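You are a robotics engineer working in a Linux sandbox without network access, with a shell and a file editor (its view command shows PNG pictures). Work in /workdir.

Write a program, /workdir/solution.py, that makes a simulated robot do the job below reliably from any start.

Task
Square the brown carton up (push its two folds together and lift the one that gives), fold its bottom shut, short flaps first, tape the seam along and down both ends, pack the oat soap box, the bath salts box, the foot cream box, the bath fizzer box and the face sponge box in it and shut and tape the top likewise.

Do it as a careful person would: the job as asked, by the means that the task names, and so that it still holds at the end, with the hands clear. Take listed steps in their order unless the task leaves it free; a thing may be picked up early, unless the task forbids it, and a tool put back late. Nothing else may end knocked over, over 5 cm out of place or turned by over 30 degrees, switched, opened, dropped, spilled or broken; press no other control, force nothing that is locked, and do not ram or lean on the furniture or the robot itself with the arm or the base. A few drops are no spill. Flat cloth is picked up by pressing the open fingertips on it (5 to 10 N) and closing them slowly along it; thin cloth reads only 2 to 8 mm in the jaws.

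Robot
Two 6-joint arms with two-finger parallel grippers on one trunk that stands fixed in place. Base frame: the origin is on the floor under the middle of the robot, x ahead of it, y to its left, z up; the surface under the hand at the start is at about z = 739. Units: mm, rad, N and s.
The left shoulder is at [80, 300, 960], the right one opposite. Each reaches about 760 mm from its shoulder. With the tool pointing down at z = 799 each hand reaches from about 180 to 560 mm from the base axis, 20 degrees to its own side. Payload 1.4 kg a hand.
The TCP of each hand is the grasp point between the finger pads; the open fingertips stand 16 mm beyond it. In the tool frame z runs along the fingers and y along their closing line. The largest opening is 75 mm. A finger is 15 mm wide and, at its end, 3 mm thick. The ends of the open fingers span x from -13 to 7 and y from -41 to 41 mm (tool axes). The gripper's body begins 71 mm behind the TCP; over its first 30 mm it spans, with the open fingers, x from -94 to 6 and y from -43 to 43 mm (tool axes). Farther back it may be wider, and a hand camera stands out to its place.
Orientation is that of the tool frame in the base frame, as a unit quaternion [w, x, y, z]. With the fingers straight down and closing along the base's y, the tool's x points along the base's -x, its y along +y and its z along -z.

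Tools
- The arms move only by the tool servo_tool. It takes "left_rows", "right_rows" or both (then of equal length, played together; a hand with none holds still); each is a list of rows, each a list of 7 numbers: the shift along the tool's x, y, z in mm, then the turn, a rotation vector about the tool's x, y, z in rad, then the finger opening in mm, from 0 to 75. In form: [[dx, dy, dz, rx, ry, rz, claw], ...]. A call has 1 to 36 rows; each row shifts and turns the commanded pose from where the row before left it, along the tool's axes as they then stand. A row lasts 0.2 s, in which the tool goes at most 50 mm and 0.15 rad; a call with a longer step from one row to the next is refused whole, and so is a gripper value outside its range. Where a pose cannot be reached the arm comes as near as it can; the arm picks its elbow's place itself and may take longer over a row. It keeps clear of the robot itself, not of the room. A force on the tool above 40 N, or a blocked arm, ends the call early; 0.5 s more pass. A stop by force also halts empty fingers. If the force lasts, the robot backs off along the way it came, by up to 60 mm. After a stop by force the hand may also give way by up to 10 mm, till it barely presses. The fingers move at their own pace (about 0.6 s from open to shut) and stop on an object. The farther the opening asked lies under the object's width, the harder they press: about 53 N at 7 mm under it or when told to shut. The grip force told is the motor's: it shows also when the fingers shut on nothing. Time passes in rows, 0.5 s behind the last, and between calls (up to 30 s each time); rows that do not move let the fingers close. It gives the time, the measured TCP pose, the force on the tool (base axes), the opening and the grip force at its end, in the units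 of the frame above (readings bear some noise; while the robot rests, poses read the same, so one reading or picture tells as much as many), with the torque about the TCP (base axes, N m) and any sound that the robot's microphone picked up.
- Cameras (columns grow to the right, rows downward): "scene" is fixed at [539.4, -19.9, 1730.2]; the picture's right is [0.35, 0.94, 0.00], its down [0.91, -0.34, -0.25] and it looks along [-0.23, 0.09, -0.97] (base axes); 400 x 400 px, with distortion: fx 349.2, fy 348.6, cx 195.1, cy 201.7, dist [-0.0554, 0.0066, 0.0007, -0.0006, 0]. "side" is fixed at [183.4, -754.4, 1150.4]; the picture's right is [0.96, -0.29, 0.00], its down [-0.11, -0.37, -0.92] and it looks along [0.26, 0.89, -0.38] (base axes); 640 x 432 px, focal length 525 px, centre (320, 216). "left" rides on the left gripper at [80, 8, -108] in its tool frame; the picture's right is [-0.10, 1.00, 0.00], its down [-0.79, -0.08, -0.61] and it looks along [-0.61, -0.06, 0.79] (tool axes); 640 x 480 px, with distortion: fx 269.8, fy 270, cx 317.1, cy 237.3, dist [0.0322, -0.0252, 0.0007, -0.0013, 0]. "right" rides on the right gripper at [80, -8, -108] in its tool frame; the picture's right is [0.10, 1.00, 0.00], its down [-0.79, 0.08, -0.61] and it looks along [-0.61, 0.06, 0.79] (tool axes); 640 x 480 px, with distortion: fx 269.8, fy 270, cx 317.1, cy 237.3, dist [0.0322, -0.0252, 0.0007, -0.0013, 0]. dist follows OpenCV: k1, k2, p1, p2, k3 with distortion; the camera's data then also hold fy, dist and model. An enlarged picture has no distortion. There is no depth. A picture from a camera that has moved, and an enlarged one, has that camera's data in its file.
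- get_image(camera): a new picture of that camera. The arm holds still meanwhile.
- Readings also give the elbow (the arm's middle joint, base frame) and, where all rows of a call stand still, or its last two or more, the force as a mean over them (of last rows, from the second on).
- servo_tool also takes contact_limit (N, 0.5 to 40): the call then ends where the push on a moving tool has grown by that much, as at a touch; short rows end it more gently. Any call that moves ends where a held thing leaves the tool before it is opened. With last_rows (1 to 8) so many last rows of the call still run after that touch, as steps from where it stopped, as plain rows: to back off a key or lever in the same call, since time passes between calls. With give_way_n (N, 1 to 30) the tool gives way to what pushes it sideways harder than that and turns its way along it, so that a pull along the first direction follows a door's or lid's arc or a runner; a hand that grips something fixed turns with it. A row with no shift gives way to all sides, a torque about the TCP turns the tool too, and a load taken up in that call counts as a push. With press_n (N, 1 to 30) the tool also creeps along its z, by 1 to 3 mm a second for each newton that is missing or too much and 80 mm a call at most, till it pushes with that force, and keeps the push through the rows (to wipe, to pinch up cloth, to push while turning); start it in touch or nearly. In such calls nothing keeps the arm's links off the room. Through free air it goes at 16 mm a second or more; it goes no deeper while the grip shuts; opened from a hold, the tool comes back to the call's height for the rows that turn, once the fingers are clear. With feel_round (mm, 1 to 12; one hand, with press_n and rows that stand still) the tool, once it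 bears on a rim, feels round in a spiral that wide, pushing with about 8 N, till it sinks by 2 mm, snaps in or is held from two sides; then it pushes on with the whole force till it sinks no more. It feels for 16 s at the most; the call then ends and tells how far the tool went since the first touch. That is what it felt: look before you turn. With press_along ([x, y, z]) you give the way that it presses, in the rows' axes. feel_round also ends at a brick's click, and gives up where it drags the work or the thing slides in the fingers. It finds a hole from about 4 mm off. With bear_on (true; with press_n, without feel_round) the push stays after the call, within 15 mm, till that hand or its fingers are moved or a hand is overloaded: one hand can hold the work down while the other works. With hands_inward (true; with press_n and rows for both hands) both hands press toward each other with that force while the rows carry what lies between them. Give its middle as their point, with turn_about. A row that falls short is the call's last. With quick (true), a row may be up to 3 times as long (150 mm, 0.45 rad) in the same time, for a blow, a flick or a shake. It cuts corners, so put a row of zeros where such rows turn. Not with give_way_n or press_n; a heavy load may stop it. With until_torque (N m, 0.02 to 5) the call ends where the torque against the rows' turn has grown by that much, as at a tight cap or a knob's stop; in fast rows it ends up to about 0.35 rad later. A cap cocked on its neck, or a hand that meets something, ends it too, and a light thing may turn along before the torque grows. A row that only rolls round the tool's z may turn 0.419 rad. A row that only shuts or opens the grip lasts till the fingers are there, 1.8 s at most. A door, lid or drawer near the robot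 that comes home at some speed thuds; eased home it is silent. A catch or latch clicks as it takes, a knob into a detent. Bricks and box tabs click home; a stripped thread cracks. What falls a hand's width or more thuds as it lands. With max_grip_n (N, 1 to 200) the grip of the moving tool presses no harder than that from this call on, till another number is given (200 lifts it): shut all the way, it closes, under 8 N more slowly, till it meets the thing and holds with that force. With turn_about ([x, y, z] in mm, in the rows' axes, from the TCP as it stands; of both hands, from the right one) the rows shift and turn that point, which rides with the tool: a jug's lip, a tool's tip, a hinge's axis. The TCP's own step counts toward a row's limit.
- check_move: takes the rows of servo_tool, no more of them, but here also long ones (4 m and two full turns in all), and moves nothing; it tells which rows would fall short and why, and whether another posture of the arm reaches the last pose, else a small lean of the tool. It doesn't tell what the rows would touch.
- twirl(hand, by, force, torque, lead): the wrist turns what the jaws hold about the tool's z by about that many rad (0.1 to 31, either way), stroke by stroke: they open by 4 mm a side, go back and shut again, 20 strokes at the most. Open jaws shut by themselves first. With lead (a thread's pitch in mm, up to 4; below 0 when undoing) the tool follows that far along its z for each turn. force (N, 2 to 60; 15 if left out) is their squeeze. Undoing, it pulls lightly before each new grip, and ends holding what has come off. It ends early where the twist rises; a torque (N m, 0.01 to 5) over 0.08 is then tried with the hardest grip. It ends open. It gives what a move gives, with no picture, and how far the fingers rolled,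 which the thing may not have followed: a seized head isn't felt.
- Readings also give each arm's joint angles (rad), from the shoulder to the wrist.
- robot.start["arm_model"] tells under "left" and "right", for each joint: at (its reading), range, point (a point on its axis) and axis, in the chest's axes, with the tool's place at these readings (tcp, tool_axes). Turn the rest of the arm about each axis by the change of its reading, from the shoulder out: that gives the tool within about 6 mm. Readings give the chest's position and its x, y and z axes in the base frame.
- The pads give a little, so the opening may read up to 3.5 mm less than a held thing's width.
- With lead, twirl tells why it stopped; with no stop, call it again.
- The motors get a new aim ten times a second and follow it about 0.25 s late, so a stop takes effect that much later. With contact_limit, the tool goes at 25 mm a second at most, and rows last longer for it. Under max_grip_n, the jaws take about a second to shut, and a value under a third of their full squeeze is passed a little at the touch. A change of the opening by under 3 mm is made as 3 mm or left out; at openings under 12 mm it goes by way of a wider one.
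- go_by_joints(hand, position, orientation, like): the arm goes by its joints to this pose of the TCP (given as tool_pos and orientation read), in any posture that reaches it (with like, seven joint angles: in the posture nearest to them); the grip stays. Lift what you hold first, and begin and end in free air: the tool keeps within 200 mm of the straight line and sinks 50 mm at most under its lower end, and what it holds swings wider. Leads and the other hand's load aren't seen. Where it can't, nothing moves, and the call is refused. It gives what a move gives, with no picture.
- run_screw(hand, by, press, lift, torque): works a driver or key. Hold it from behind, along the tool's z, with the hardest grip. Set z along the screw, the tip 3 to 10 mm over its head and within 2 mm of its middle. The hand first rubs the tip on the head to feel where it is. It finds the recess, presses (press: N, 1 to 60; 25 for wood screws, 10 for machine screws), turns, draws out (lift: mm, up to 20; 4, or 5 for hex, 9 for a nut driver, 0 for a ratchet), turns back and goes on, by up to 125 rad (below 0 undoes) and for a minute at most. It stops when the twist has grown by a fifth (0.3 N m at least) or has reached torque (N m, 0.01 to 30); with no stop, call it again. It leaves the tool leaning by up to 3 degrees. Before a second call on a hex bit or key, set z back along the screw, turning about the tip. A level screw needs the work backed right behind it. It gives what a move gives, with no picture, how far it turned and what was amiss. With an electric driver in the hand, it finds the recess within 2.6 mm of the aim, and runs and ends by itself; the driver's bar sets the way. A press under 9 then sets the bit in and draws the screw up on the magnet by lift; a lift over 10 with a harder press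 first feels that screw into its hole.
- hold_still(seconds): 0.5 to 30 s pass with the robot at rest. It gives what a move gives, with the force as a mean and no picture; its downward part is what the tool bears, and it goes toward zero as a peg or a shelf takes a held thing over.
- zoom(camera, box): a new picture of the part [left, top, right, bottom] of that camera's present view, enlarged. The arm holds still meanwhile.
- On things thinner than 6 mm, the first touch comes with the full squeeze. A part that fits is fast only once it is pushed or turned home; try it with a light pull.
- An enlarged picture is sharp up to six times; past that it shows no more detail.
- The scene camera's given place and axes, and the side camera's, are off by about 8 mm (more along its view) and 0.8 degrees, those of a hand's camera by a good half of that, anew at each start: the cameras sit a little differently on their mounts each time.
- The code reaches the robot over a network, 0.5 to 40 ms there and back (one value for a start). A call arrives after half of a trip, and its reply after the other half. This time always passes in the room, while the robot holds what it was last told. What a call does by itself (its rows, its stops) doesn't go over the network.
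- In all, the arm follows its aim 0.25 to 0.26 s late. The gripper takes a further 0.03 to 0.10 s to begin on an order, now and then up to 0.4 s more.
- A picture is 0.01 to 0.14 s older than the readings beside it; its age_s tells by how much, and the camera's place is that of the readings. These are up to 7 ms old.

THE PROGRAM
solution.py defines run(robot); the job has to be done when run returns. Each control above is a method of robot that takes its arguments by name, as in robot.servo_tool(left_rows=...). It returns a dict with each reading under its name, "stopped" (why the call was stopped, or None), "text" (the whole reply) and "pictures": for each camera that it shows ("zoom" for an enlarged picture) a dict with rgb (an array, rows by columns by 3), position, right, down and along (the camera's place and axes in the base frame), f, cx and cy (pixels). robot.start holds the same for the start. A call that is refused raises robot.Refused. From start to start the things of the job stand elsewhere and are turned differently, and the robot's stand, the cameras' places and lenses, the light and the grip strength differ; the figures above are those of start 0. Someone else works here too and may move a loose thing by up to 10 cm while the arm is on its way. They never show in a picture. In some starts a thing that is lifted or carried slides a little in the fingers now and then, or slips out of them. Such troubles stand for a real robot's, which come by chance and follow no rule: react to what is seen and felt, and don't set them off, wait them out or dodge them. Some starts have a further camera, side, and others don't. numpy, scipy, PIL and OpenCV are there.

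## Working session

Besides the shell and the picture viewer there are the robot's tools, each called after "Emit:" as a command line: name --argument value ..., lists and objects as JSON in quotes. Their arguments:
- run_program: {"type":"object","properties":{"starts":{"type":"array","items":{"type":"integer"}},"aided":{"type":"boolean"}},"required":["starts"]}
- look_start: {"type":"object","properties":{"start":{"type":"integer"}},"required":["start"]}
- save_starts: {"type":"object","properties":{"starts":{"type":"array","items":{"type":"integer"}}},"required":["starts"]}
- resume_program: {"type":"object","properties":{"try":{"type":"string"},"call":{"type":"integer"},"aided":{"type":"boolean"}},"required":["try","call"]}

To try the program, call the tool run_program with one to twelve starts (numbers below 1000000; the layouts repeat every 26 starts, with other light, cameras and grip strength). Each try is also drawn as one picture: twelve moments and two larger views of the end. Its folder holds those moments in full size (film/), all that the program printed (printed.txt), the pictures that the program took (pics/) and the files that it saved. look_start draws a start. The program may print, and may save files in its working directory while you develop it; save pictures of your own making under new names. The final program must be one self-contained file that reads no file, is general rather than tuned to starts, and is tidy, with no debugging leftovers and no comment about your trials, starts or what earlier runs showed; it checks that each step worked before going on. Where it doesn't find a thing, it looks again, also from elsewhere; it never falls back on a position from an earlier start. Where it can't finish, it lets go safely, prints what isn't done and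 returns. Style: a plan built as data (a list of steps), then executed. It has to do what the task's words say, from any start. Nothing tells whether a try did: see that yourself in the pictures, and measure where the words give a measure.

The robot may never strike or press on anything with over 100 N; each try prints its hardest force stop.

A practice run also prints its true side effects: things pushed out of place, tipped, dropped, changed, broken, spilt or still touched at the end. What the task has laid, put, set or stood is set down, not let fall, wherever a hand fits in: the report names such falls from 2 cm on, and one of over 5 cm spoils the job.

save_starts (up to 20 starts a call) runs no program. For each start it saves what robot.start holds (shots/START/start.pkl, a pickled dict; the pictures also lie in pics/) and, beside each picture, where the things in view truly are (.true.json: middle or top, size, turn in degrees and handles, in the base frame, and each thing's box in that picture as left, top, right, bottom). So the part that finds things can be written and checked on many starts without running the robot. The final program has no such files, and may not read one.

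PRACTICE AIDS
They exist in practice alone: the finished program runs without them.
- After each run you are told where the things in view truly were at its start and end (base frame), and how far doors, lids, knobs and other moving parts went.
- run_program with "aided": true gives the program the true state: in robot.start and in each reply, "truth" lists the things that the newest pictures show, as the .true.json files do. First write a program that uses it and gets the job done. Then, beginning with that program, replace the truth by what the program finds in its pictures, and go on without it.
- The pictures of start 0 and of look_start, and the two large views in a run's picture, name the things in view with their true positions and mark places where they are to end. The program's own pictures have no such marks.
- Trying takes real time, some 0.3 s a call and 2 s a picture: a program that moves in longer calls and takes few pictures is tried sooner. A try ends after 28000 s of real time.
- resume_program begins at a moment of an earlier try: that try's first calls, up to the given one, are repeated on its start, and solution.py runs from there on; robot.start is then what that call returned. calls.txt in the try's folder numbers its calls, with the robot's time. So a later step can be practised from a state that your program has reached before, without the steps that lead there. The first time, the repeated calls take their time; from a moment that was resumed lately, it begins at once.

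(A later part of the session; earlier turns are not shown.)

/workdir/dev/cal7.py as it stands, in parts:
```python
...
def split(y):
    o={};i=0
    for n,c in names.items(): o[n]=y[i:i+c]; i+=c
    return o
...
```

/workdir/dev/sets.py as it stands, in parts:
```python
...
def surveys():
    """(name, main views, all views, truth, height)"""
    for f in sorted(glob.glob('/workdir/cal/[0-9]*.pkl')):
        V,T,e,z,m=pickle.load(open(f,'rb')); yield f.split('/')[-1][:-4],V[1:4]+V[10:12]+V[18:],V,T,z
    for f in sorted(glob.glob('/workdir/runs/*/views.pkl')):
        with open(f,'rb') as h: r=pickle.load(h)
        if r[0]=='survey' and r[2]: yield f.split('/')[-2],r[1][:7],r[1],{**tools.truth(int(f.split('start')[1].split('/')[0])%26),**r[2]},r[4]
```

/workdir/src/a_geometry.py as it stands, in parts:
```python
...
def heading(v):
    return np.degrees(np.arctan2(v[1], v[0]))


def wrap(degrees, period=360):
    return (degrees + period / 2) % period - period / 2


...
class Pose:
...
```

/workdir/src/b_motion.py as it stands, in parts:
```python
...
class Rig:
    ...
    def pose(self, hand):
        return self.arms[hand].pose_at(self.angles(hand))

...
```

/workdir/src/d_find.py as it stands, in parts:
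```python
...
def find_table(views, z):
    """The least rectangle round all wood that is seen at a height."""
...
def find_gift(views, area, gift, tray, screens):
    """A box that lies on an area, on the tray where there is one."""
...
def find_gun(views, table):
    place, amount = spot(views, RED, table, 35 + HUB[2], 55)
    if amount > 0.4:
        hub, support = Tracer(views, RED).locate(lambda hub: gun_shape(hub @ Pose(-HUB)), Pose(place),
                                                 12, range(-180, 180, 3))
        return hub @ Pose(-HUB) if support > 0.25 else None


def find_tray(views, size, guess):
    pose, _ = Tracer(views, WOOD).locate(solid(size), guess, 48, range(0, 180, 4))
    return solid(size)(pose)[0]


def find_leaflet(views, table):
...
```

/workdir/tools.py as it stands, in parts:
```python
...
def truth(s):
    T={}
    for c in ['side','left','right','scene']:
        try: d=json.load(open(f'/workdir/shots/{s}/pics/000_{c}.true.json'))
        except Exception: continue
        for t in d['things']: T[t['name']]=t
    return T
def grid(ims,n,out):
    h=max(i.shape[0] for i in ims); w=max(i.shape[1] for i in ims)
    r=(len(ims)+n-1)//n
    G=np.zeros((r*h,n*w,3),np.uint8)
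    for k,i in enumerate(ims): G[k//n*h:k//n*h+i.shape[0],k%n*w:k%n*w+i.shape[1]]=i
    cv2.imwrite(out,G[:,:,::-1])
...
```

```bash
cd /workdir && sed -n 330,600p src/f_job.py; cat dev/devjob.py; cat go.sh
```

```text
            self.see_carton()

    # ------------------------------------------------------------ taping

    def lift_gun(self, grasp):
        rig, pose = self.rig, self.gun @ grasp
        rig.travel("right", Aim(pose + 80 * UP, 60))
        rig.move({"right": [Aim(pose, 60), Aim(pose, 0)]}, 15, rest=3)
        self.note("on tray", views=[self.eyes.look("right")])  # DEV
        rig.arms["right"].load = gun_load(grasp)
        self.grasp = grasp
        del rig.blocks["gun"], rig.blocks["handle"]
        rig.shift("right", 60 * UP, speed=15)
        self.note("lifted", views=[self.eyes.look("right")])  # DEV

    def lay_gun(self, gun):
        rig, pose = self.rig, gun @ self.grasp
        rig.travel("right", Aim(pose + 55 * UP, 0))
        rig.move({"right": Aim(pose + 12 * UP, 0)}, 15)
        rig.arms["right"].load = NO_LOAD
        rig.move({"right": Aim(pose, 0)}, 4, rest=1)
        rig.grip("right", 60)
        rig.shift("right", 90 * UP)
        self.gun = gun
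        self.mark_gun()
        self.eyes.peer("right", gun @ (-150, 40, 0), 330)
        self.see_gun([self.eyes.look("right"), self.eyes.look("scene", gun @ (-150, 40, 0))])

    def turn_gun(self):
        """Lay the gun across its tray, where the wrist can take it the right way round."""
        def turned(yaw, shift):
            return self.gun_home @ Pose(HUB + (0, shift, 0), turn(UP, yaw)) @ Pose(-HUB)

        def both(yaw, shift, lean):
            poses = [self.gun @ gun_grasp(lean, 1), turned(yaw, shift) @ gun_grasp(lean, 1),
                     turned(yaw, shift) @ gun_grasp(8, -1)]
            return {"right": [Aim(pose + up * UP, 60) for pose in poses for up in (0, 80)]}

        ease, (yaw, shift, lean), _ = self.rate(ways(both, range(50, 131, 10), (-15,), (0, 15, 30)),
                                                ["gun", "handle", "table", "tape tray"], enough=EASY)
        self.note("turn gun", ease=ease, option=(yaw, lean))  # DEV
        self.lift_gun(gun_grasp(lean, 1))
        self.lay_gun(turned(yaw, shift))

    def hold(self):
        top = self.carton.top
        lean, = self.rate(self.holdings(self.carton), enough=EASY)[1]
        hold = holding(top, lean, 37.5 * (sin(self.carton.flaps[3]) - sin(self.carton.flaps[1])))
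        self.lift_gun(TAPING_GRASP)
        self.approach(hold)
        self.follow(hold, speed=10, rest=2)
        self.note("held", snap=top.p)  # DEV
        self.expect(self.carton._replace(flaps=(90,) * 4))
        self.see_carton([self.eyes.look("scene", top.p), self.eyes.look("left")])

    def roll(self, stroke):
        """Press the roller on and run it along a stroke, steering by where it has got to."""
        rig, top, normal = self.rig, self.carton.top, stroke.normal
        first, last, off = vec(*stroke.first), vec(*stroke.last), vec(normal[0], normal[2], 0)
        press, trim = 5.5 + 1.5 * normal[2], ZERO
        legs = np.linspace(first, last, 2 + int(norm((last - first)[:2]) / 22))
        o = []  # DEV
        for place, force in ((first + 10 * off, 0), (first, 1), *((leg, press) for leg in legs),
                             (last + 2 * off, 0), (last + 12 * off, 0)):
            aim, heard = gun_aim(top, place, -force * normal), len(rig.sounds)
            rig.move({"right": aim._replace(pose=aim.pose + top.R @ trim)}, 7, rest=1)
            roller = rig.arms["right"].load.contact
            lag = (aim.pose @ roller - rig.pose("right") @ roller) @ top.R
            trim = np.clip(trim + 0.7 * (lag - normal * (lag @ normal) * (force > 0)), -20, 20)
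            o.append("%d,%d,%d" % tuple(((place[0], 0, place[1]) - lag).round()) + "".join(w[0].upper() for w in rig.sounds[heard:]))  # DEV
        self.note("roll", option=o, views=[self.eyes.look("right")])  # DEV

    def tape(self):
        rig, top = self.rig, self.carton.top
        steady = steadying(top, *self.rate(self.steadyings(self.carton)[1], enough=EASY + 0.1)[1][::-1])
        rig.travel("right", gun_aim(top, (-156, -66, 5)))
        self.roll(STRIP[0])
        rig.move({"right": gun_aim(top, (-134, 24, 5))}, 10)
        self.note("wall1", snap=top.p)  # DEV
        self.roll(STRIP[1])
        self.note("half", snap=top.p)  # DEV
        rig.shift("left", 60 * UP, speed=12)
        rig.travel("left", steady["left"][0])
        self.roll(STRIP[2])
        rig.move({"right": gun_aim(top, (134, 24, 56))}, 10)
        self.follow(steady, speed=10, rest=1)
        self.note("steady", snap=top.p)  # DEV
        self.roll(STRIP[3])
        rig.move({"right": gun_aim(top, TEAR)}, 15)
        self.note("cut", snap=top.p)  # DEV
        rig.move({"left": steady["left"][1::-1]}, 12)
        rig.park("left")
        self.lay_gun(self.gun)
        self.see_carton()

    # ------------------------------------------------------------ turning over

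    @staticmethod
    def rolled(carton):
        """The carton as it rolls a quarter turn over its far foot edge."""
        bounds = carton.bounds()
        corner = np.sign((np.cross(UP, carton.pose.R[:, 0]) + UP) @ carton.pose.R) * (0, 1, 1)
        edge = bounds.pose @ Pose(-corner * bounds.half)
        return [carton._replace(pose=edge @ Pose(ZERO, turn(EX, a)) @ edge.inverse() @ carton.pose)
                for a in range(0, 91, 15)]

    def rollings(self, carton):
        """The fingertips lift it by points low on the near side, between which it swings."""
        R = carton.pose.R
        point = np.cross(UP, R[:, 0]) @ R * (0, 55, 36) - 22 * UP @ R
        return self.slidings(carton.bounds(), [at.pose for at in self.rolled(carton)], point, EX, 8)

    def change_ends(self):
        self.expect(Carton(self.carton.pose @ Pose(ZERO, turn(EX, 180)), below=90, skew=-self.carton.skew))

    def roll_over(self):
        self.bring(self.rollings, lambda carton: [at.bounds() for at in self.rolled(carton)[::6]])
        paths = {h: self.choose("turning the carton over", way)[h] for h, way in zip(SIDE, self.rollings(self.carton))}
        self.approach(paths)
        self.follow(paths, 1, 6, speed=10)  # DEV
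        self.note("rolling", snap=self.carton.pose.p)  # DEV
        self.follow(paths, 6, speed=10)
        self.expect(self.rolled(self.carton)[-1])
        self.see_carton()

    # ------------------------------------------------------------ packing

    @staticmethod
    def placings(carton, name, hand):
        return ways(functools.partial(placing, carton, GIFTS[name].size / 2, SLOTS[name], hand),
                    (0, -8), (12, 5, 0), (0, 180), (20, 0))

    def make_ready(self):
        """Move the open carton to where one hand, if possible the left, reaches into it."""
        def needs(hand, carton):
            return [self.placings(carton, name, hand) for name in SLOTS]

        for self.packer in SIDE:
            _, ease = self.station(self.carton.pose, lambda at: [self.carton._replace(pose=at).bounds()],
                                   lambda at: needs(self.packer, self.carton._replace(pose=at)), -0.05)
            if ease > -0.05:
                break
        self.bring(functools.partial(needs, self.packer))

    def pickings(self, name, box, hand, tilt, cant=0):
        near = [block for other, block in self.rig.blocks.items() if other != name]
        return picking(box, hand, gift_grasp(box.half, tilt, cant), near)

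    def packings(self, name, box):
        into = self.placings(self.carton, name, self.packer)

        def both(box, tilt, *option):
            path = placing(self.carton, box.half, SLOTS[name], self.packer, tilt, *option)[self.packer]
            return {self.packer: self.pickings(name, box, self.packer, tilt)[self.packer] + path}
        return Ways(both, [(facing, *option) for option in into.options for facing in facings(box)])

    def take(self, name, box, hand, tilt, cant=0):
        """Look at a box from just over it, grip it lightly and lift it."""
        rig = self.rig
        self.approach(self.pickings(name, box, hand, tilt, cant))
        self.see_gift(name, [self.eyes.look(hand)])
        seen = min(facings(rig.blocks[name]), key=lambda facing: apart(facing.pose, box.pose))
        self.note("seen", option=(seen.pose.p - box.pose.p, apart(seen.pose, box.pose)))  # DEV
        if apart(seen.pose, box.pose) > 30:
            raise Failed("the %s has been moved" % name)
        over, low = self.pickings(name, seen, hand, tilt, cant)[hand]
        lag = rig.steer(hand, [low._replace(pose=low.pose + 28 * UP), low], 12)
        rig.grip(hand, 0, GENTLY)
        self.note("grip", option=lag, snap=None)  # DEV
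        if not -5 < rig.width(hand) - 2 * box.half[1] < 3 + abs(cant) / 2:
            raise Failed("the fingers have missed the " + name)
        rig.arms[hand].load = gift_load(box.half, gift_grasp(box.half, tilt, cant))
        del rig.blocks[name]
        rig.move({hand: Aim(over.pose, 0)}, 15)

    def fetch(self, name):
        """Set a box that is hard to reach down where the packing hand can take it from above."""
        rig, box = self.rig, self.rig.blocks[name]
        grasps = sorted(itertools.product(range(-60, 61, 15), (0, 12, -12, 24, -24, 36, -36)),
                        key=lambda grasp: abs(grasp[0]) + 4 * abs(grasp[1]))
        ease, option, _ = self.rate(Ways(functools.partial(self.pickings, name),
                                         [(f, h, *grasp) for grasp in grasps for h in SIDE for f in facings(box)]),
                                    rig.blocks, enough=0.12, least=-0.1)
        if not option:
            raise Failed("the %s is out of reach" % name)
        box, hand, *grasp = option

        def both(x, y, yaw, facing):
            there = Block(level(x, y, self.height + box.half[2], yaw), box.half)
            if facing < len(facings(there)) and self.room(there, name) > 25:
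                return self.pickings(name, there, hand, *grasp), self.pickings(name, facings(there)[facing], self.packer, 0)

        best = 0, None
        for spot in SPOTS:
            pair = both(*spot)
            ease = min(rig.ease(paths, (*rig.blocks, "other arm"), best[0]) for paths in pair) if pair else 0
            if ease > best[0]:
                best = ease, pair[0][hand], spot
            if ease > EASY:
                break
        self.note("fetch", best[0], (hand, *grasp, best[-1]))  # DEV
        if not best[1]:
            raise Failed("there is no room to set the %s down" % name)
        over, low = best[1]
        self.take(name, box, hand, *grasp)
        rig.travel(hand, Aim(over.pose, 0))
        rig.move({hand: Aim(low.pose, 0)}, 10, rest=1)
        self.release(hand, low.grip)
        rig.move({hand: over})
        self.gifts[name] = low.pose @ gift_grasp(box.half, *grasp).inverse()
        self.see_gift(name, [self.eyes.look(hand)])

    def release(self, hand, opening):
        self.rig.arms[hand].load = NO_LOAD
        self.rig.grip(hand, opening, GENTLY)
        self.rig.grip(hand, opening)

    def pack(self, name):
        rig, hand = self.rig, self.packer
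        if self.rate(self.packings(name, rig.blocks[name]), rig.blocks, enough=0.05)[0] < 0.05:
            self.fetch(name)
        ease, option, paths = self.rate(self.packings(name, rig.blocks[name]), rig.blocks, enough=EASY, least=-0.1)
        if not paths:
            raise Failed("the arm has no room for packing the " + name)
        self.note("pack", ease, option[1:])  # DEV
        self.take(name, option[0], hand, option[1])
        path = paths[hand][2:]
        rig.travel(hand, path[0])
        self.note("hover", views=[self.eyes.look(hand)])  # DEV
        lag = rig.steer(hand, path[1:], 14)
        self.note("low", option=lag, snap=None)  # DEV
        wide = 2 * option[0].half[1] + 7
        self.release(hand, wide)
        rig.move({hand: [Aim(aim.pose, wide) for aim in path[-2::-1]]}, 14)
        self.note("placed", views=[self.eyes.look(hand)], inside=1)  # DEV
        self.packed += (name,)
        self.see_carton()

    def spread(self):
        """Open the fingers between the two outer boxes, which slides them to the walls."""
        rig, hand = self.rig, self.packer
        across = self.gap_middle()  # DEV
        path = self.choose("the gap in the carton", ways(functools.partial(spreading, self.carton, across, hand),
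                                                         (0, 180), (20, 0)))[hand]
        self.approach({hand: path})
        lag = rig.steer(hand, path[1:], 14)
        self.note("in gap", option=lag, snap=None)  # DEV
        middle = self.carton.pose.R @ (0, -1 - across, 0)
        rig.move({hand: [Aim(path[-1].pose + t * middle, 38 * t) for t in (0.35, 0.55, 0.75, 0.88, 1)]}, rest=3)
        self.note("spread", snap=None, views=[self.eyes.look(hand)], inside=1)  # DEV
        rig.move({hand: [Aim(aim.pose + middle, 20) for aim in path[::-1]]}, 14)
        self.see_carton()


GENTLY = 10
SLOTS = {"bath salts box": Slot(-1, 10), "oat soap box": Slot(1, 12), "foot cream box": Slot(0, 14),
         "face sponge box": Slot(-1, 44), "bath fizzer box": Slot(1, 38)}
SPOTS = sorted(itertools.product(range(260, 561, 40), range(-400, 441, 40), range(0, 360, 30), range(4)),
               key=lambda spot: math.hypot(spot[0] - 380, spot[1] - 100))
INWARD = [R for R in TURNS if R[1, 2] > 0.45 and R[2, 2] < -0.4]


def squared(flat):
    return Carton(flat @ Pose((-75, 0, 72), axes(-EY, -EX)))


def apart(a, b):
    """How far two poses lie apart, with a degree counted as 2 mm."""
    return norm(a.p - b.p) + 2 * np.degrees(norm(turn_vector(a.R.T @ b.R)))
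import sys; sys.path.insert(0,'/workdir/dev')
from dbg import *
from f_job import *
def short(o):
    if isinstance(o,(tuple,list)): return '('+' '.join(short(x) for x in o)+')'
    if isinstance(o,np.ndarray): return str(o[:,2].round(1)) if o.ndim==2 else str(o.round())
    return '%.3g'%o if isinstance(o,float) else str(o)
class Dev(Job):
    def __init__(s,robot):
        spy=Spy(robot); old=spy.saved()
        if old: s.__dict__.update(old); s.rig.robot=spy; s.rig.reading=spy.start; s.rig.sounds=[]
        else:
            Job.__init__(s,spy); s.rig.cams={c:dict(p,rgb=np.zeros(np.shape(p['rgb'])[:2]+(1,),np.uint8)) for c,p in spy.start['pictures'].items() if c=='side'}
        def keep():
            s.rig.reading={k:v for k,v in s.rig.reading.items() if k!='pictures'}; return s.__dict__
        spy.keep=keep; s.t0=time.time()
        if DRY: robot.rig=s.rig; robot.job=s
    def note(s,what,ease=None,option=None,views=None,**k):
        if ease is not None or option is not None: print(' ',what,'' if ease is None else '%.2f'%ease,short(option),'cpu%d'%(time.time()-s.t0) if DRY else '',flush=True)
        if DRY: return
        if 'snap' in k: snap(s.rig,'#%d %s'%(s.rig.robot.n,what),[h for h,a in s.rig.arms.items() if a.aim.grip<70],k['snap'])
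        if 'inside' in k:
            T=s.rig.robot.T; s.seenT={**getattr(s,'seenT',{}),**T}
            try: c=true_carton(T,1).pose
            except Exception: c=s.carton.pose+vec(-2,0,-1)
            print('   in:',*['%s %s %d'%(n.split()[1],(c.inverse()@T[n]['centre']).round().astype(int),wrap(T[n].get('yaw',0)-heading(c.R[:,0]),180)) for n in GIFTS if n in T and norm(c.p-T[n]['centre'])<120])
        if views:
            with open('views.pkl','ab') as f: pickle.dump((what,views,s.rig.robot.T,s.carton,s.height,s.rig.blocks,{h:s.rig.pose(h) for h in SIDE}),f)
    def see_carton(s,views=None):
        views=views or s.eyes.watch(s.carton.pose.p)
        if DRY: return
        s.note('carton',views=views); st(s.rig,'seen',[])
        c=true_carton(s.rig.robot.T,1 if s.carton.below else -1)
        if abs(c.skew)>12: raise Failed('dev: not square')
        s.expect(c._replace(pose=c.pose+vec(2,0,1),flaps=tuple(b if np.isnan(a) else a for a,b in zip(c.flaps,s.carton.flaps))))
    def gap_middle(s):
        if DRY: return -8
        y=[((s.carton.pose+vec(-2,0,-1)).inverse()@s.seenT[n]['centre'])[1] for n in list(SLOTS)[:2]]; return sum(y)/2-.5
    def do(s,*names):
        for n in names:
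            n,*a=n if isinstance(n,tuple) else (n,)
            s.rig.wait(.5); print('== %s %s (clock %.1f)'%(n,short(a) if a else '',s.rig.reading['clock']),flush=True); s.rig.robot.save(True)
            try: getattr(s,n)(*a)
            except Failed:
                if not DRY:
                    print('  tips',*[s.carton.top.inverse()@(s.rig.pose(h)@TIP) for h in SIDE if s.carton]); snap(s.rig,'failed',SIDE,s.carton and s.carton.pose.p)
                    s.note('failed',views=[s.eyes.look('scene',s.carton and s.carton.pose.p),*map(s.eyes.look,SIDE)])
                raise
        s.rig.wait(.5); s.rig.robot.save(True)
cat > /workdir/solution.py <<F
import sys; sys.path.insert(0,'/workdir/dev')
from devjob import *
def run(robot):
    try: Dev(robot).do($1)
    except Failed as e: print('FAILED',e)
F
```

```bash
cd /workdir && cat dev/dbg.py dev/dry3.py dev/st.py dev/sets.py dev/f7.py dev/f3.py dev/t1.py; cat last.sh
```

```text
import sys,os,glob,pickle,time,copy; sys.path[:0]=['/workdir/src','/workdir/dev','/workdir']
from c_vision import *
from lib import carton as _carton
np.set_printoptions(precision=1,suppress=True,linewidth=170)
DRY=bool(os.environ.get('DRY'))
def records(f):
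    out=[]
    with open(f,'rb') as h:
        while True:
            try: out.append(pickle.load(h))
            except (EOFError,pickle.UnpicklingError): return out
class Spy:
    """wraps the robot: keeps truth, reports odd texts, saves state for resuming"""
    def __init__(s,robot):
        s._r=robot; s.Refused=robot.Refused; s.T={}; s.keep=None; s.start=robot.start; s.n=0
        if 'left_tool_pos' not in s.start: s.start=robot.hold_still(seconds=.5)
        s._note(s.start); s.last=s.start
    def __reduce__(s): return (int,())
    def _note(s,r):
        if r.get('truth'): s.T={**s.T,**{t['name'].replace('brown carton ',''):t for t in r['truth']}}
    @staticmethod
    def key(r): return (r['clock'],*r['left_tool_pos'],*r['right_tool_pos'])
    def saved(s):
        if DRY: return s._r.saved
        key=s.key(s.start)
        if key[0]<1: return None
        for f in sorted(glob.glob('/workdir/runs/*/state3.pkl'))[::-1]:
            K=[(k,b) for k,b,T in records(f) if -.45<=key[0]-k[0]<35 and np.abs(np.array(k[1:])-key[1:]).max()<2.0]
            if K: return pickle.loads(K[-1][1])
        print('no saved state')
    def save(s,now=False):
        if now and s.keep and not DRY:
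            with open('state3.pkl','ab') as f: pickle.dump((s.key(s.last),pickle.dumps(s.keep()),s.T),f)
    def __getattr__(s,n):
        f=getattr(s._r,n)
        def g(**k):
            s.n+=1
            r=f(**k)
            if 'left_tool_pos' in r: s.last=r
            if n=='servo_tool':
                s.T={}
                for l in r['text'].split('\n'):
                    if l and not l.startswith(('left_','right_','clock','chest','heard: rip')) and 'joints allow' not in l and 'stops so far' not in l: print('  >>',l[:250])
            s._note(r); return r
        return g
def true_carton(T,end):
    """Carton from truth; end=-1: z toward the bottom end, +1: toward the top end"""
    from d_find import Carton
    c,R,th,o=_carton(T); z=R[:,1]*end; x=-R[:,0]; e='bottom' if end<0 else 'top'
    names=['left','front','right','back'] if end<0 else ['left','back','right','front']
    return Carton(Pose(c,axes(z,x)),tuple(T.get('%s %s flap'%(n,e),{}).get('now',np.nan) for n in names),90*(end>0),(th-90)*end)
def st(rig,n='',hands=SIDE):
    if DRY: return
    T=rig.robot.T; o=[n]
    for h in hands: o.append('%s e%s F%s w%.0f'%(h[0].upper(),np.round(rig.pose(h)@rig.arms[h].load.contact-rig.arms[h].aim.pose@rig.arms[h].load.contact).astype(int),np.round(rig.force(h)).astype(int),rig.width(h)))
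    try:
        c,R,th,_=_carton(T); o.append('c%s az%d w%d th%.1f'%(np.round(c).astype(int),heading(-R[:,0]),np.degrees(np.arcsin(np.clip(R[2,1],-1,1))),th))
    except Exception: pass
    o.append(' '.join('%s%d'%(''.join(x[0] for x in k.replace('back','kack').split()[:2]),round(T[k]['now'])) for k in sorted(T,key=lambda k:k.split()[::-1]) if 'flap' in k and abs(T[k]['now'])>1))
    print(*o,flush=True)
def snap(rig,n,hands=SIDE,at=None,span=450):
    T={}
    if at is not None and 'side' in rig.cams:
        v=View('side',rig.cams['side'],None); h=min(215,span/2*v.focal[0]/norm(at-v.pose.p)); u,w=np.clip(v.pixels(at),h,v.size-h)
        rig.robot.zoom(camera='side',box=[int(u-h),int(w-h),int(u+h),int(w+h)]); T=rig.robot.T
    rig.robot.get_image(camera='scene'); st(rig,n,hands)
"""dry3.py STARTS(comma) step step ...: offline run from a calibrated survey"""
import sys,os; os.environ['DRY']='1'; sys.path[:0]=['/workdir/dev','/workdir','/workdir/src']
from devjob import *
import tools,traceback
class Refused(Exception): pass
class Dry:
    Refused=Refused
    def __init__(s,n): s.S=s.start=tools.load(n%26); s.t=0; s.saved=None; s.seen=set()
    def rep(s,**k):
        r=dict(s.S,text='clock:',pictures={},clock=s.t,stopped=None); r.update(k)
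        for h,a in s.rig.arms.items():
            P=tool_pose(h,a.joints()); q=Rotation.from_matrix(P.R).as_quat(); F=a.aim.force
            r[h+'_tool_pos']=list(P.p); r[h+'_orientation']=[q[3],*q[:3]]; r[h+'_width']=max(a.aim.grip,22 if a.load.weight>3 else 3); r[h+'_force']=list(-F)
        return r
    def servo_tool(s,max_grip_n=200,**k):
        s.t+=.2*max(len(v) for v in k.values())+.5
        for h,a in s.rig.arms.items():
            m=a.solve(a.aim.pose)[1]; B=[k for k,b in [*enumerate(ROBOT_BLOCKS),*s.rig.blocks.items()] if k not in('carton','table','gun','handle',*GIFTS) and block_gap(a.balls(a.joints()),b)[0]<3]
            w=(h,*[f.lineno for f in traceback.extract_stack() if 'f_job' in f.filename])
            if h+'_rows' in k and (m<.01 or B) and w not in s.seen: print('  !',w,'margin %.2f'%m,B); s.seen.add(w)
        if max_grip_n<100:
            h=list(k)[0][:-5]; a=s.rig.arms[h].aim; B=[b for n,b in s.rig.blocks.items() if n in GIFTS and norm(b.pose.p-a.pose.p)<40]
            if B and a.grip==0: return s.rep()|{h+'_width':2*B[0].half[np.abs(a.pose.R[:,1]@B[0].pose.R).argmax()]}
        return s.rep()
    def hold_still(s,seconds): s.t+=seconds; return s.rep()
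    def get_image(s,camera): return s.rep(pictures={camera:s.S['pictures'][camera]})
    def zoom(s,camera,box): return s.rep(pictures={'zoom':s.S['pictures'][camera]})
class DryJob(Dev):
    def see_flat(s,views=None): s.rig.blocks['carton']=flat_shape(s.flat)[0]
    def see_gun(s,views=None): s.mark_gun()
    def see_gift(s,name,views=None): s.rig.blocks[name]=Block(s.gifts[name],GIFTS[name].size/2)
def world(n):
    f='/workdir/cal/w%d.pkl'%n
    if not os.path.exists(f):
        V,T,e,z,m=pickle.load(open('/workdir/cal/%d.pkl'%n,'rb')); tb=find_table(V,z); P=lambda k:level(*T[k]['centre'],T[k]['yaw'])
        B={'table':tb,'leaflet':find_leaflet(V[1:4]+V[10:12]+V[18:],tb),'wall':Block(tb.pose@Pose((0,tb.half[1]+200,0)),vec(1500,200,1500))}
        for k in ('gift tray','tape tray'): B[k]=Block(P(k),vec(*T[k]['size'])/2)
        G=T['red tape gun']; gun=level(*G['handles'][0],G['yaw'])@Pose((233,-33,0))
        pickle.dump((B,dict(table=tb,height=z,gun=gun,gun_home=gun,gifts={k:P(k) for k in GIFTS},flat=P('brown carton')@Pose((75,0,z+7-T['brown carton']['centre'][2])))),open(f,'wb'))
    return pickle.load(open(f,'rb'))
def job(n):
    j=DryJob(Dry(n)); j.rig.blocks,d=world(n); j.__dict__.update(d); j.see_flat(); j.see_gun()
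    for k in GIFTS: j.see_gift(k)
    for a in j.rig.arms.values(): a.aim=Aim(a.pose_at(PARKED),75); a.command=a.aim.pose
    return j
if __name__=='__main__':
    for n in map(int,sys.argv[1].split(',')):
        print('#####',n); j=job(n)
        try: j.do(*[tuple(a.split(':')) for a in sys.argv[2:]])
        except Failed as e: print('FAILED',e,[f.lineno for f in traceback.extract_tb(e.__traceback__) if 'f_job' in f.filename])
def why(rig,paths,ignore=('carton','table')):
    for h,P in paths.items():
        o=[]
        for a in P:
            q,m=rig.arms[h].solve(a.pose); b=rig.arms[h].balls(q,a.grip); lim=np.minimum(q-JOINT_LOW,JOINT_HIGH-q)
            C=[(m-.05,'j%d'%lim.argmin() if lim.min()<=m else 'reach')]+[(block_gap(b[:,6:],k)[0]/25,'near%d'%i) for i,k in enumerate(a.near)]+[(block_gap(b,k)[0]/60,str(n)[:6]) for n,k in [*enumerate(ROBOT_BLOCKS),*rig.blocks.items()] if n not in ignore]
            o.append('%.2f:%s'%min(C))
        print('   ',h,*o)
import sys,os; os.environ['DRY']='1'; sys.path.insert(0,'/workdir/dev')
from dry3 import *
def state(run,k=-1):
    """a dry job from a saved state of a run"""
    key,b,T=records('/workdir/runs/%s/state3.pkl'%run)[k]; d=Dry(int(run.split('start')[1])); d.saved=pickle.loads(b); r=d.saved['rig'].reading; j=DryJob(d); j.rig.reading=r; j.T=T; return j
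import json
from f3 import draw,crop
def view(j,run,name):
    """a calibrated view of a run's picture (only its own hand is masked)"""
    f='/workdir/runs/%s/pics/%s'%(run,name); d=json.load(open(f+'.json')); d=d.get('camera',d); d['rgb']=tools.rd(f+'.png'); c=name.split('_')[1].replace('zoom','scene'); e=j.eyes
    v=View(c,d,np.array([[0,0,-5000,1.]]))
    if c in SIDE: q=e.angles(v); v.pose=j.rig.arms[c].pose_at(q)@e.mounts[c]; v.balls=j.rig.arms[c].balls(q,70)[0]
    v.pose=v.pose@e.slips[c]; return v.masked()
import sys; sys.path.insert(0,'/workdir/dev')
from st import *
def surveys():
    """(name, main views, all views, truth, height)"""
    for f in sorted(glob.glob('/workdir/cal/[0-9]*.pkl')):
        V,T,e,z,m=pickle.load(open(f,'rb')); yield f.split('/')[-1][:-4],V[1:4]+V[10:12]+V[18:],V,T,z
    for f in sorted(glob.glob('/workdir/runs/*/views.pkl')):
        with open(f,'rb') as h: r=pickle.load(h)
        if r[0]=='survey' and r[2]: yield f.split('/')[-2],r[1][:7],r[1],{**tools.truth(int(f.split('start')[1].split('/')[0])%26),**r[2]},r[4]
import sys; sys.path.insert(0,'/workdir/dev')
from sets import *
def cartons(pat=''):
    seen=set()
    for f in sorted(glob.glob('/workdir/runs/*/views.pkl')):
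        if not re.search(pat,f): continue
        for k,r in enumerate(records(f)):
            if r[0]=='carton' and r[2]:
                try: c=true_carton(r[2],1 if r[3].below else -1)
                except Exception: continue
                key=(*c.pose.p.round(),*np.nan_to_num(c.flaps).round())
                if key not in seen: seen.add(key); yield f.split('/')[-2]+':%d'%k,r,c
if __name__=='__main__':
  ims=[]
  for name,r,c in cartons(sys.argv[1] if sys.argv[1:] else ''):
    if sys.argv[2:] and name.split(':')[1] not in sys.argv[2:]: continue
    t=time.time(); F,q=find_carton(Tracer(r[1]),r[3],48); d=c.pose.inverse()@F.pose
    print(name,'q%.2f'%q,(F.pose.p-c.pose.p).round().astype(int),'a%.1f sk%.1f/%.1f'%(wrap(heading(F.pose.R[:,0])-heading(c.pose.R[:,0])),F.skew,c.skew),*['%d/%.0f'%x for x in zip(F.flaps,c.flaps)],'%.1fs'%(time.time()-t),flush=True)
    ims+=[crop(v,F.panels(),400) for v in r[1]]
  tools.grid(ims[:9],3,'/workdir/v/a.png')
import sys; sys.path.insert(0,'/workdir/dev')
from dbg import *
from d_find import *
import tools
def draw(v,blocks,im=None,k=1,col=(0,255,255)):
    im=cv2.resize(v.rgb,None,fx=k,fy=k,interpolation=cv2.INTER_CUBIC) if im is None else im; E=stretches(blocks)
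    for a,b in (v.pixels(E[in_sight(v,E.mean(1),blocks)])+.5)*k-.5: cv2.line(im,tuple(np.int32((a*.8+b*.2)*16)),tuple(np.int32((b*.8+a*.2)*16)),col,1,cv2.LINE_AA,4)
    return im
def crop(v,blocks,size=320,pad=12):
    P=v.pixels(stretches(blocks)).reshape(-1,2); c=(P.min(0)+P.max(0))/2; h=np.ptp(P,axis=0).max()/2+pad; k=min(5,size/2/h)
    return cv2.getRectSubPix(draw(v,blocks,k=k),(size,size),tuple(map(float,c*k)))
if __name__=='__main__':
  ims=[]
  for s in map(int,sys.argv[1:]):
    V,T,e,z,m=pickle.load(open('cal/%d.pkl'%s,'rb')); t0=time.time()
    tb=find_table(V,z); o='%d table %d %s %.1fs'%(s,heading(tb.pose.R[:,0]),2*tb.half[:2],time.time()-t0)
    for n,g in GIFTS.items():
        p,l=spot(V,g.tint,tb,7+g.size[2]/2,30)
        P,q=Tracer(V[1:],g.tint).locate(solid(g.size),Pose(p),42,range(0,180,10))
        o+=' | %.1f %.1f %s %.0f'%(l,q,(P.p-T[n]['centre'])[:2].round().astype(int),wrap(heading(P.R[:,0])-T[n]['yaw'],90 if 'fizz' in n else 180))
    p,l=spot(V,RED,tb,65,50); c=Pose((102,-70,-29))
    P,q=Tracer(V[1:],RED).locate(lambda P:gun_shape(P@c),Pose(p),18,range(0,360,3)); P=P@c; G=T['red tape gun']
    print(o,'| gun %.1f %.1f'%(l,q),(P@(-237,46,0)-G['handles'][0]).round(),round(heading(P.R[:,0])-G['yaw'],1),'%.0fs'%(time.time()-t0))
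    ims+=[crop(v,gun_shape(P),400) for v in (V[1],V[18],V[19])]
  tools.grid(ims[:6],3,'v/a.png')
import sys; sys.path.insert(0,'/workdir/dev')
from st import *
j=state('070_start4'); N=list(SLOTS)
try: j.do('make_ready',('pack',N[0]),('pack',N[1]),'spread',*[('pack',n) for n in N[2:]])
except Failed as e: print(e)
#!/bin/bash
# usage: last.sh ncols scale [pattern]
D=$(ls -d /workdir/runs/* | sort -V | tail -1); echo $D
python3 /workdir/tools.py $1 $2 $(ls $D/pics/*.png | grep -v '/000_' | grep -E "${3:-.}")
```

```bash
cd /workdir && cat > dev/f8.py <<'E'
import sys; sys.path.insert(0,'/workdir/dev')
from sets import *
for name,V,A,T,z in surveys():
    if sys.argv[1:] and not any(name==a or name.endswith('start'+a) for a in sys.argv[1:]): continue
    t=time.time(); tb=find_table(A,z); lf=find_leaflet(V,tb); gun=find_gun(V,tb); G=T['red tape gun']
    o='%s tb%d %s gun%s%.0f'%(name,heading(tb.pose.R[:,0]),(2*tb.half[:2]).round().astype(int),(gun@(-233,33,0)-G['handles'][0])[:2].round().astype(int),wrap(heading(gun.R[:,0])-G['yaw']))
    S=[lf,Block(gun @ Pose((-75, 51, 0)), vec(87, 64, 29)),Block(gun @ Pose(HANDLE), vec(63, 11, 16))]; P=[]
    for n,g in GIFTS.items():
        b=find_gift(V,tb,g,None,S)
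        if b: P.append(b.pose.p)
        o+=' |'+('%s%.0f'%((b.pose.p-T[n]['centre'])[:2].round().astype(int),wrap(heading(b.pose.R[:,0])-T[n]['yaw'],90 if 'fizz' in n else 180)) if b and n in T else '-' if not b else '?')
    x,y,_=np.median(P,0)
    for k,size,p in (('gift tray',(190,280,12),(x,y)),('tape tray',(170,335,12),(gun@(-140,50,0))[:2])):
        b=find_tray(V,size,Pose((*p,z+6))); o+=' T'+('%s%.0f'%((b.pose.p-T[k]['centre'])[:2].round().astype(int),wrap(heading(b.pose.R[:,0])-T[k]['yaw']+90*(T[k]['size'][0]>T[k]['size'][1]),180)) if k in T else '?')
    print(re.sub(r'\[ *| +(?=[-\d]+\])',lambda m:'[' if '[' in m.group() else ',',o),'%.0fs'%(time.time()-t),flush=True)
E
python3 dev/f8.py
```

```text
0 tb8 [797,1211] gun[5,-1]1 |[2,-2]-1 |[2,-3]-0 |[1,-2]-0 |[1,-2]0 |[2,-2]1 T[2,-2]-0 T[2,-2]0 6s
1 tb-10 [794,1212] gun[1,1]-0 |[3,-2]-1 |[2,-1]-2 |[3,0]1 |[4,0]0 |[2,1]-1 T[3,0]-0 T[0,1]-1 8s
10 tb35 [792,1219] gun[1,0]1 |[3,1]1 |[1,1]0 |[1,3]-0 |- |- T[2,1]-0 T[0,-1]0 5s
11 tb-10 [804,1213] gun[-1,2]-0 |[0,-2]-1 |[-3,-1]-1 |[0,-2]-0 |[0,0]-2 |[0,-2]-0 T[-1,-1]-1 T[-3,1]-1 6s
12 tb8 [807,1227] gun[3,0]0 |[3,1]0 |[2,0]0 |[2,1]0 |[3,0]2 |[2,0]-1 T[2,0]0 T[1,0]0 6s
2 tb-1 [787,1221] gun[4,0]0 |[2,-2]-0 |[0,-1]-0 |[3,1]-0 |[2,0]1 |[0,0]3 T[2,-1]-1 T[1,0]0 7s
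3 tb-10 [799,1217] gun[3,1]-0 |[3,2]0 |[3,0]0 |[3,1]-1 |[3,0]2 |[1,1]-1 T[4,0]0 T[0,1]-1 8s
4 tb-13 [798,1212] gun[0,3]0 |[2,-1]-1 |[3,1]0 |[2,1]0 |[0,-1]0 |[-1,-1]-1 T[2,-1]-0 T[0,2]-0 8s
5 tb7 [802,1216] gun[2,-1]-0 |[2,-2]-1 |[0,-2]-0 |[3,-1]-1 |[3,-2]-1 |[2,-1]1 T[2,-2]-0 T[1,-2]-0 9s
6 tb-29 [795,1214] gun[5,3]0 |[1,1]-0 |[2,0]0 |[2,0]-0 |[2,1]1 |[1,1]1 T[2,1]0 T[1,3]0 7s
7 tb-4 [793,1210] gun[1,1]1 |[3,1]-0 |[1,-1]1 |[2,1]0 |[2,0]1 |[0,-1]-0 T[2,0]0 T[0,2]0 7s
8 tb9 [804,1218] gun[4,3]-0 |[2,2]-0 |[1,2]0 |[2,1]-1 |[2,0]1 |[1,0]-1 T[2,1]-0 T[1,1]-1 7s
9 tb-14 [787,1204] gun[5,0]-0 |[2,-1]0 |[2,-1]-0 |[2,-1]2 |[2,1]2 |[1,-1]1 T[2,-1]0 T[3,1]-0 7s
058_start4 tb-13 [803,1213] gun[0,2]0 |[2,-1]-0 |[3,1]1 |[3,0]0 |[0,-1]0 |[-1,-1]-0 T? T? 8s
071_start14 tb-4 [794,1212] gun[2,2]-0 |[2,1]-0 |[2,1]-1 |[3,2]0 |[2,2]-1 |[3,1]0 T[1,1]0 T? 6sTraceback (most recent call last):
  File "/workdir/dev/f8.py", line 5, in <module>
    t=time.time(); tb=find_table(A,z); lf=find_leaflet(V,tb); gun=find_gun(V,tb); G=T['red tape gun']
                                                                                    ~^^^^^^^^^^^^^^^^
KeyError: 'red tape gun'
```

```bash
cd /workdir && sed -i "s/G=T\['red tape gun'\]/G=T.get('red tape gun',dict(handles=[ZERO],yaw=0))/" dev/f8.py && python3 dev/f8.py 19 22; python3 - <<'E'
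import sys; sys.path.insert(0,'/workdir/dev')
from sets import *
for name,V,A,T,z in surveys():
    if name=='10':
        print({n:T[n]['centre'] for n in GIFTS}); print([v.camera for v in V])
        tools.grid([cv2.resize(v.rgb,(400,300) if v.camera!='scene' else (300,300)) for v in V],4,'/workdir/v/a.png')
for n in range(26):
    T=tools.truth(n); print(n,*[(k.split()[-2][:4],np.round(T[k]['centre'][:2]).astype(int).tolist(),round(T[k]['yaw'])) for k in ('gift tray','brown carton','red tape gun') if k in T])
E
```

```text
071_start19 tb31 [795,1217] gun[632,-230]35 |- |- |[0,0]-0 |[1,-1]-1 |[2,-3]3 T[1,-1]-0 T? 7s
071_start22 tb0 [755,1210] gun[476,-561]19 |[2,3]0 |[2,1]-1 |[2,3]1 |[1,1]1 |[1,1]-1 T[1,1]-0 T? 7s
{'oat soap box': [367.0, 489.0, 771.0], 'bath salts box': [319.0, 413.0, 774.0], 'foot cream box': [259.0, 502.0, 771.0], 'bath fizzer box': [215.0, 583.0, 775.0], 'face sponge box': [170.0, 505.0, 770.0]}
['scene', 'scene', 'scene', 'left', 'left', 'right', 'right']
0 ('gift', [348, 273], 161) ('brow', [398, -30], -106)
1 ('brow', [496, -67], -114)
2 ('gift', [464, 221], -177)
3 ('gift', [478, 189], 178) ('brow', [472, -103], -79)
4 ('brow', [420, -104], -93)
5 ('gift', [529, 374], 41) ('brow', [472, 63], -86)
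6 ('brow', [359, -161], -129)
7 ('gift', [513, 310], -154) ('brow', [414, 0], -120)
8 ('gift', [414, 333], -102) ('brow', [470, 48], -81)
9 ('gift', [583, 95], -45)
10 ('gift', [271, 495], 59) ('brow', [402, 141], -28)
11 ('brow', [415, -155], -114)
12 ('gift', [400, 290], -2) ('brow', [422, -18], -105)
13 ('gift', [419, 373], -60) ('brow', [474, 43], -93)
14 ('gift', [419, 192], -74) ('brow', [392, -91], -93)
15 ('gift', [397, 274], -154) ('brow', [437, -17], -82)
16 ('gift', [500, 319], -23)
17 ('gift', [372, 372], 122) ('brow', [501, 172], -55)
18 ('gift', [446, 287], 122) ('brow', [442, -48], -83)
19 ('gift', [251, 428], -141) ('brow', [419, 148], -47)
20 ('gift', [491, 166], -74)
21 ('gift', [491, 244], 24) ('brow', [403, -55], -81)
22 ('gift', [505, 219], -160)
23 ('gift', [311, 443], -65) ('brow', [461, 232], -47)
24 ('gift', [556, 349], -168) ('brow', [451, -9], -79)
25 ('brow', [454, -90], -91)
```

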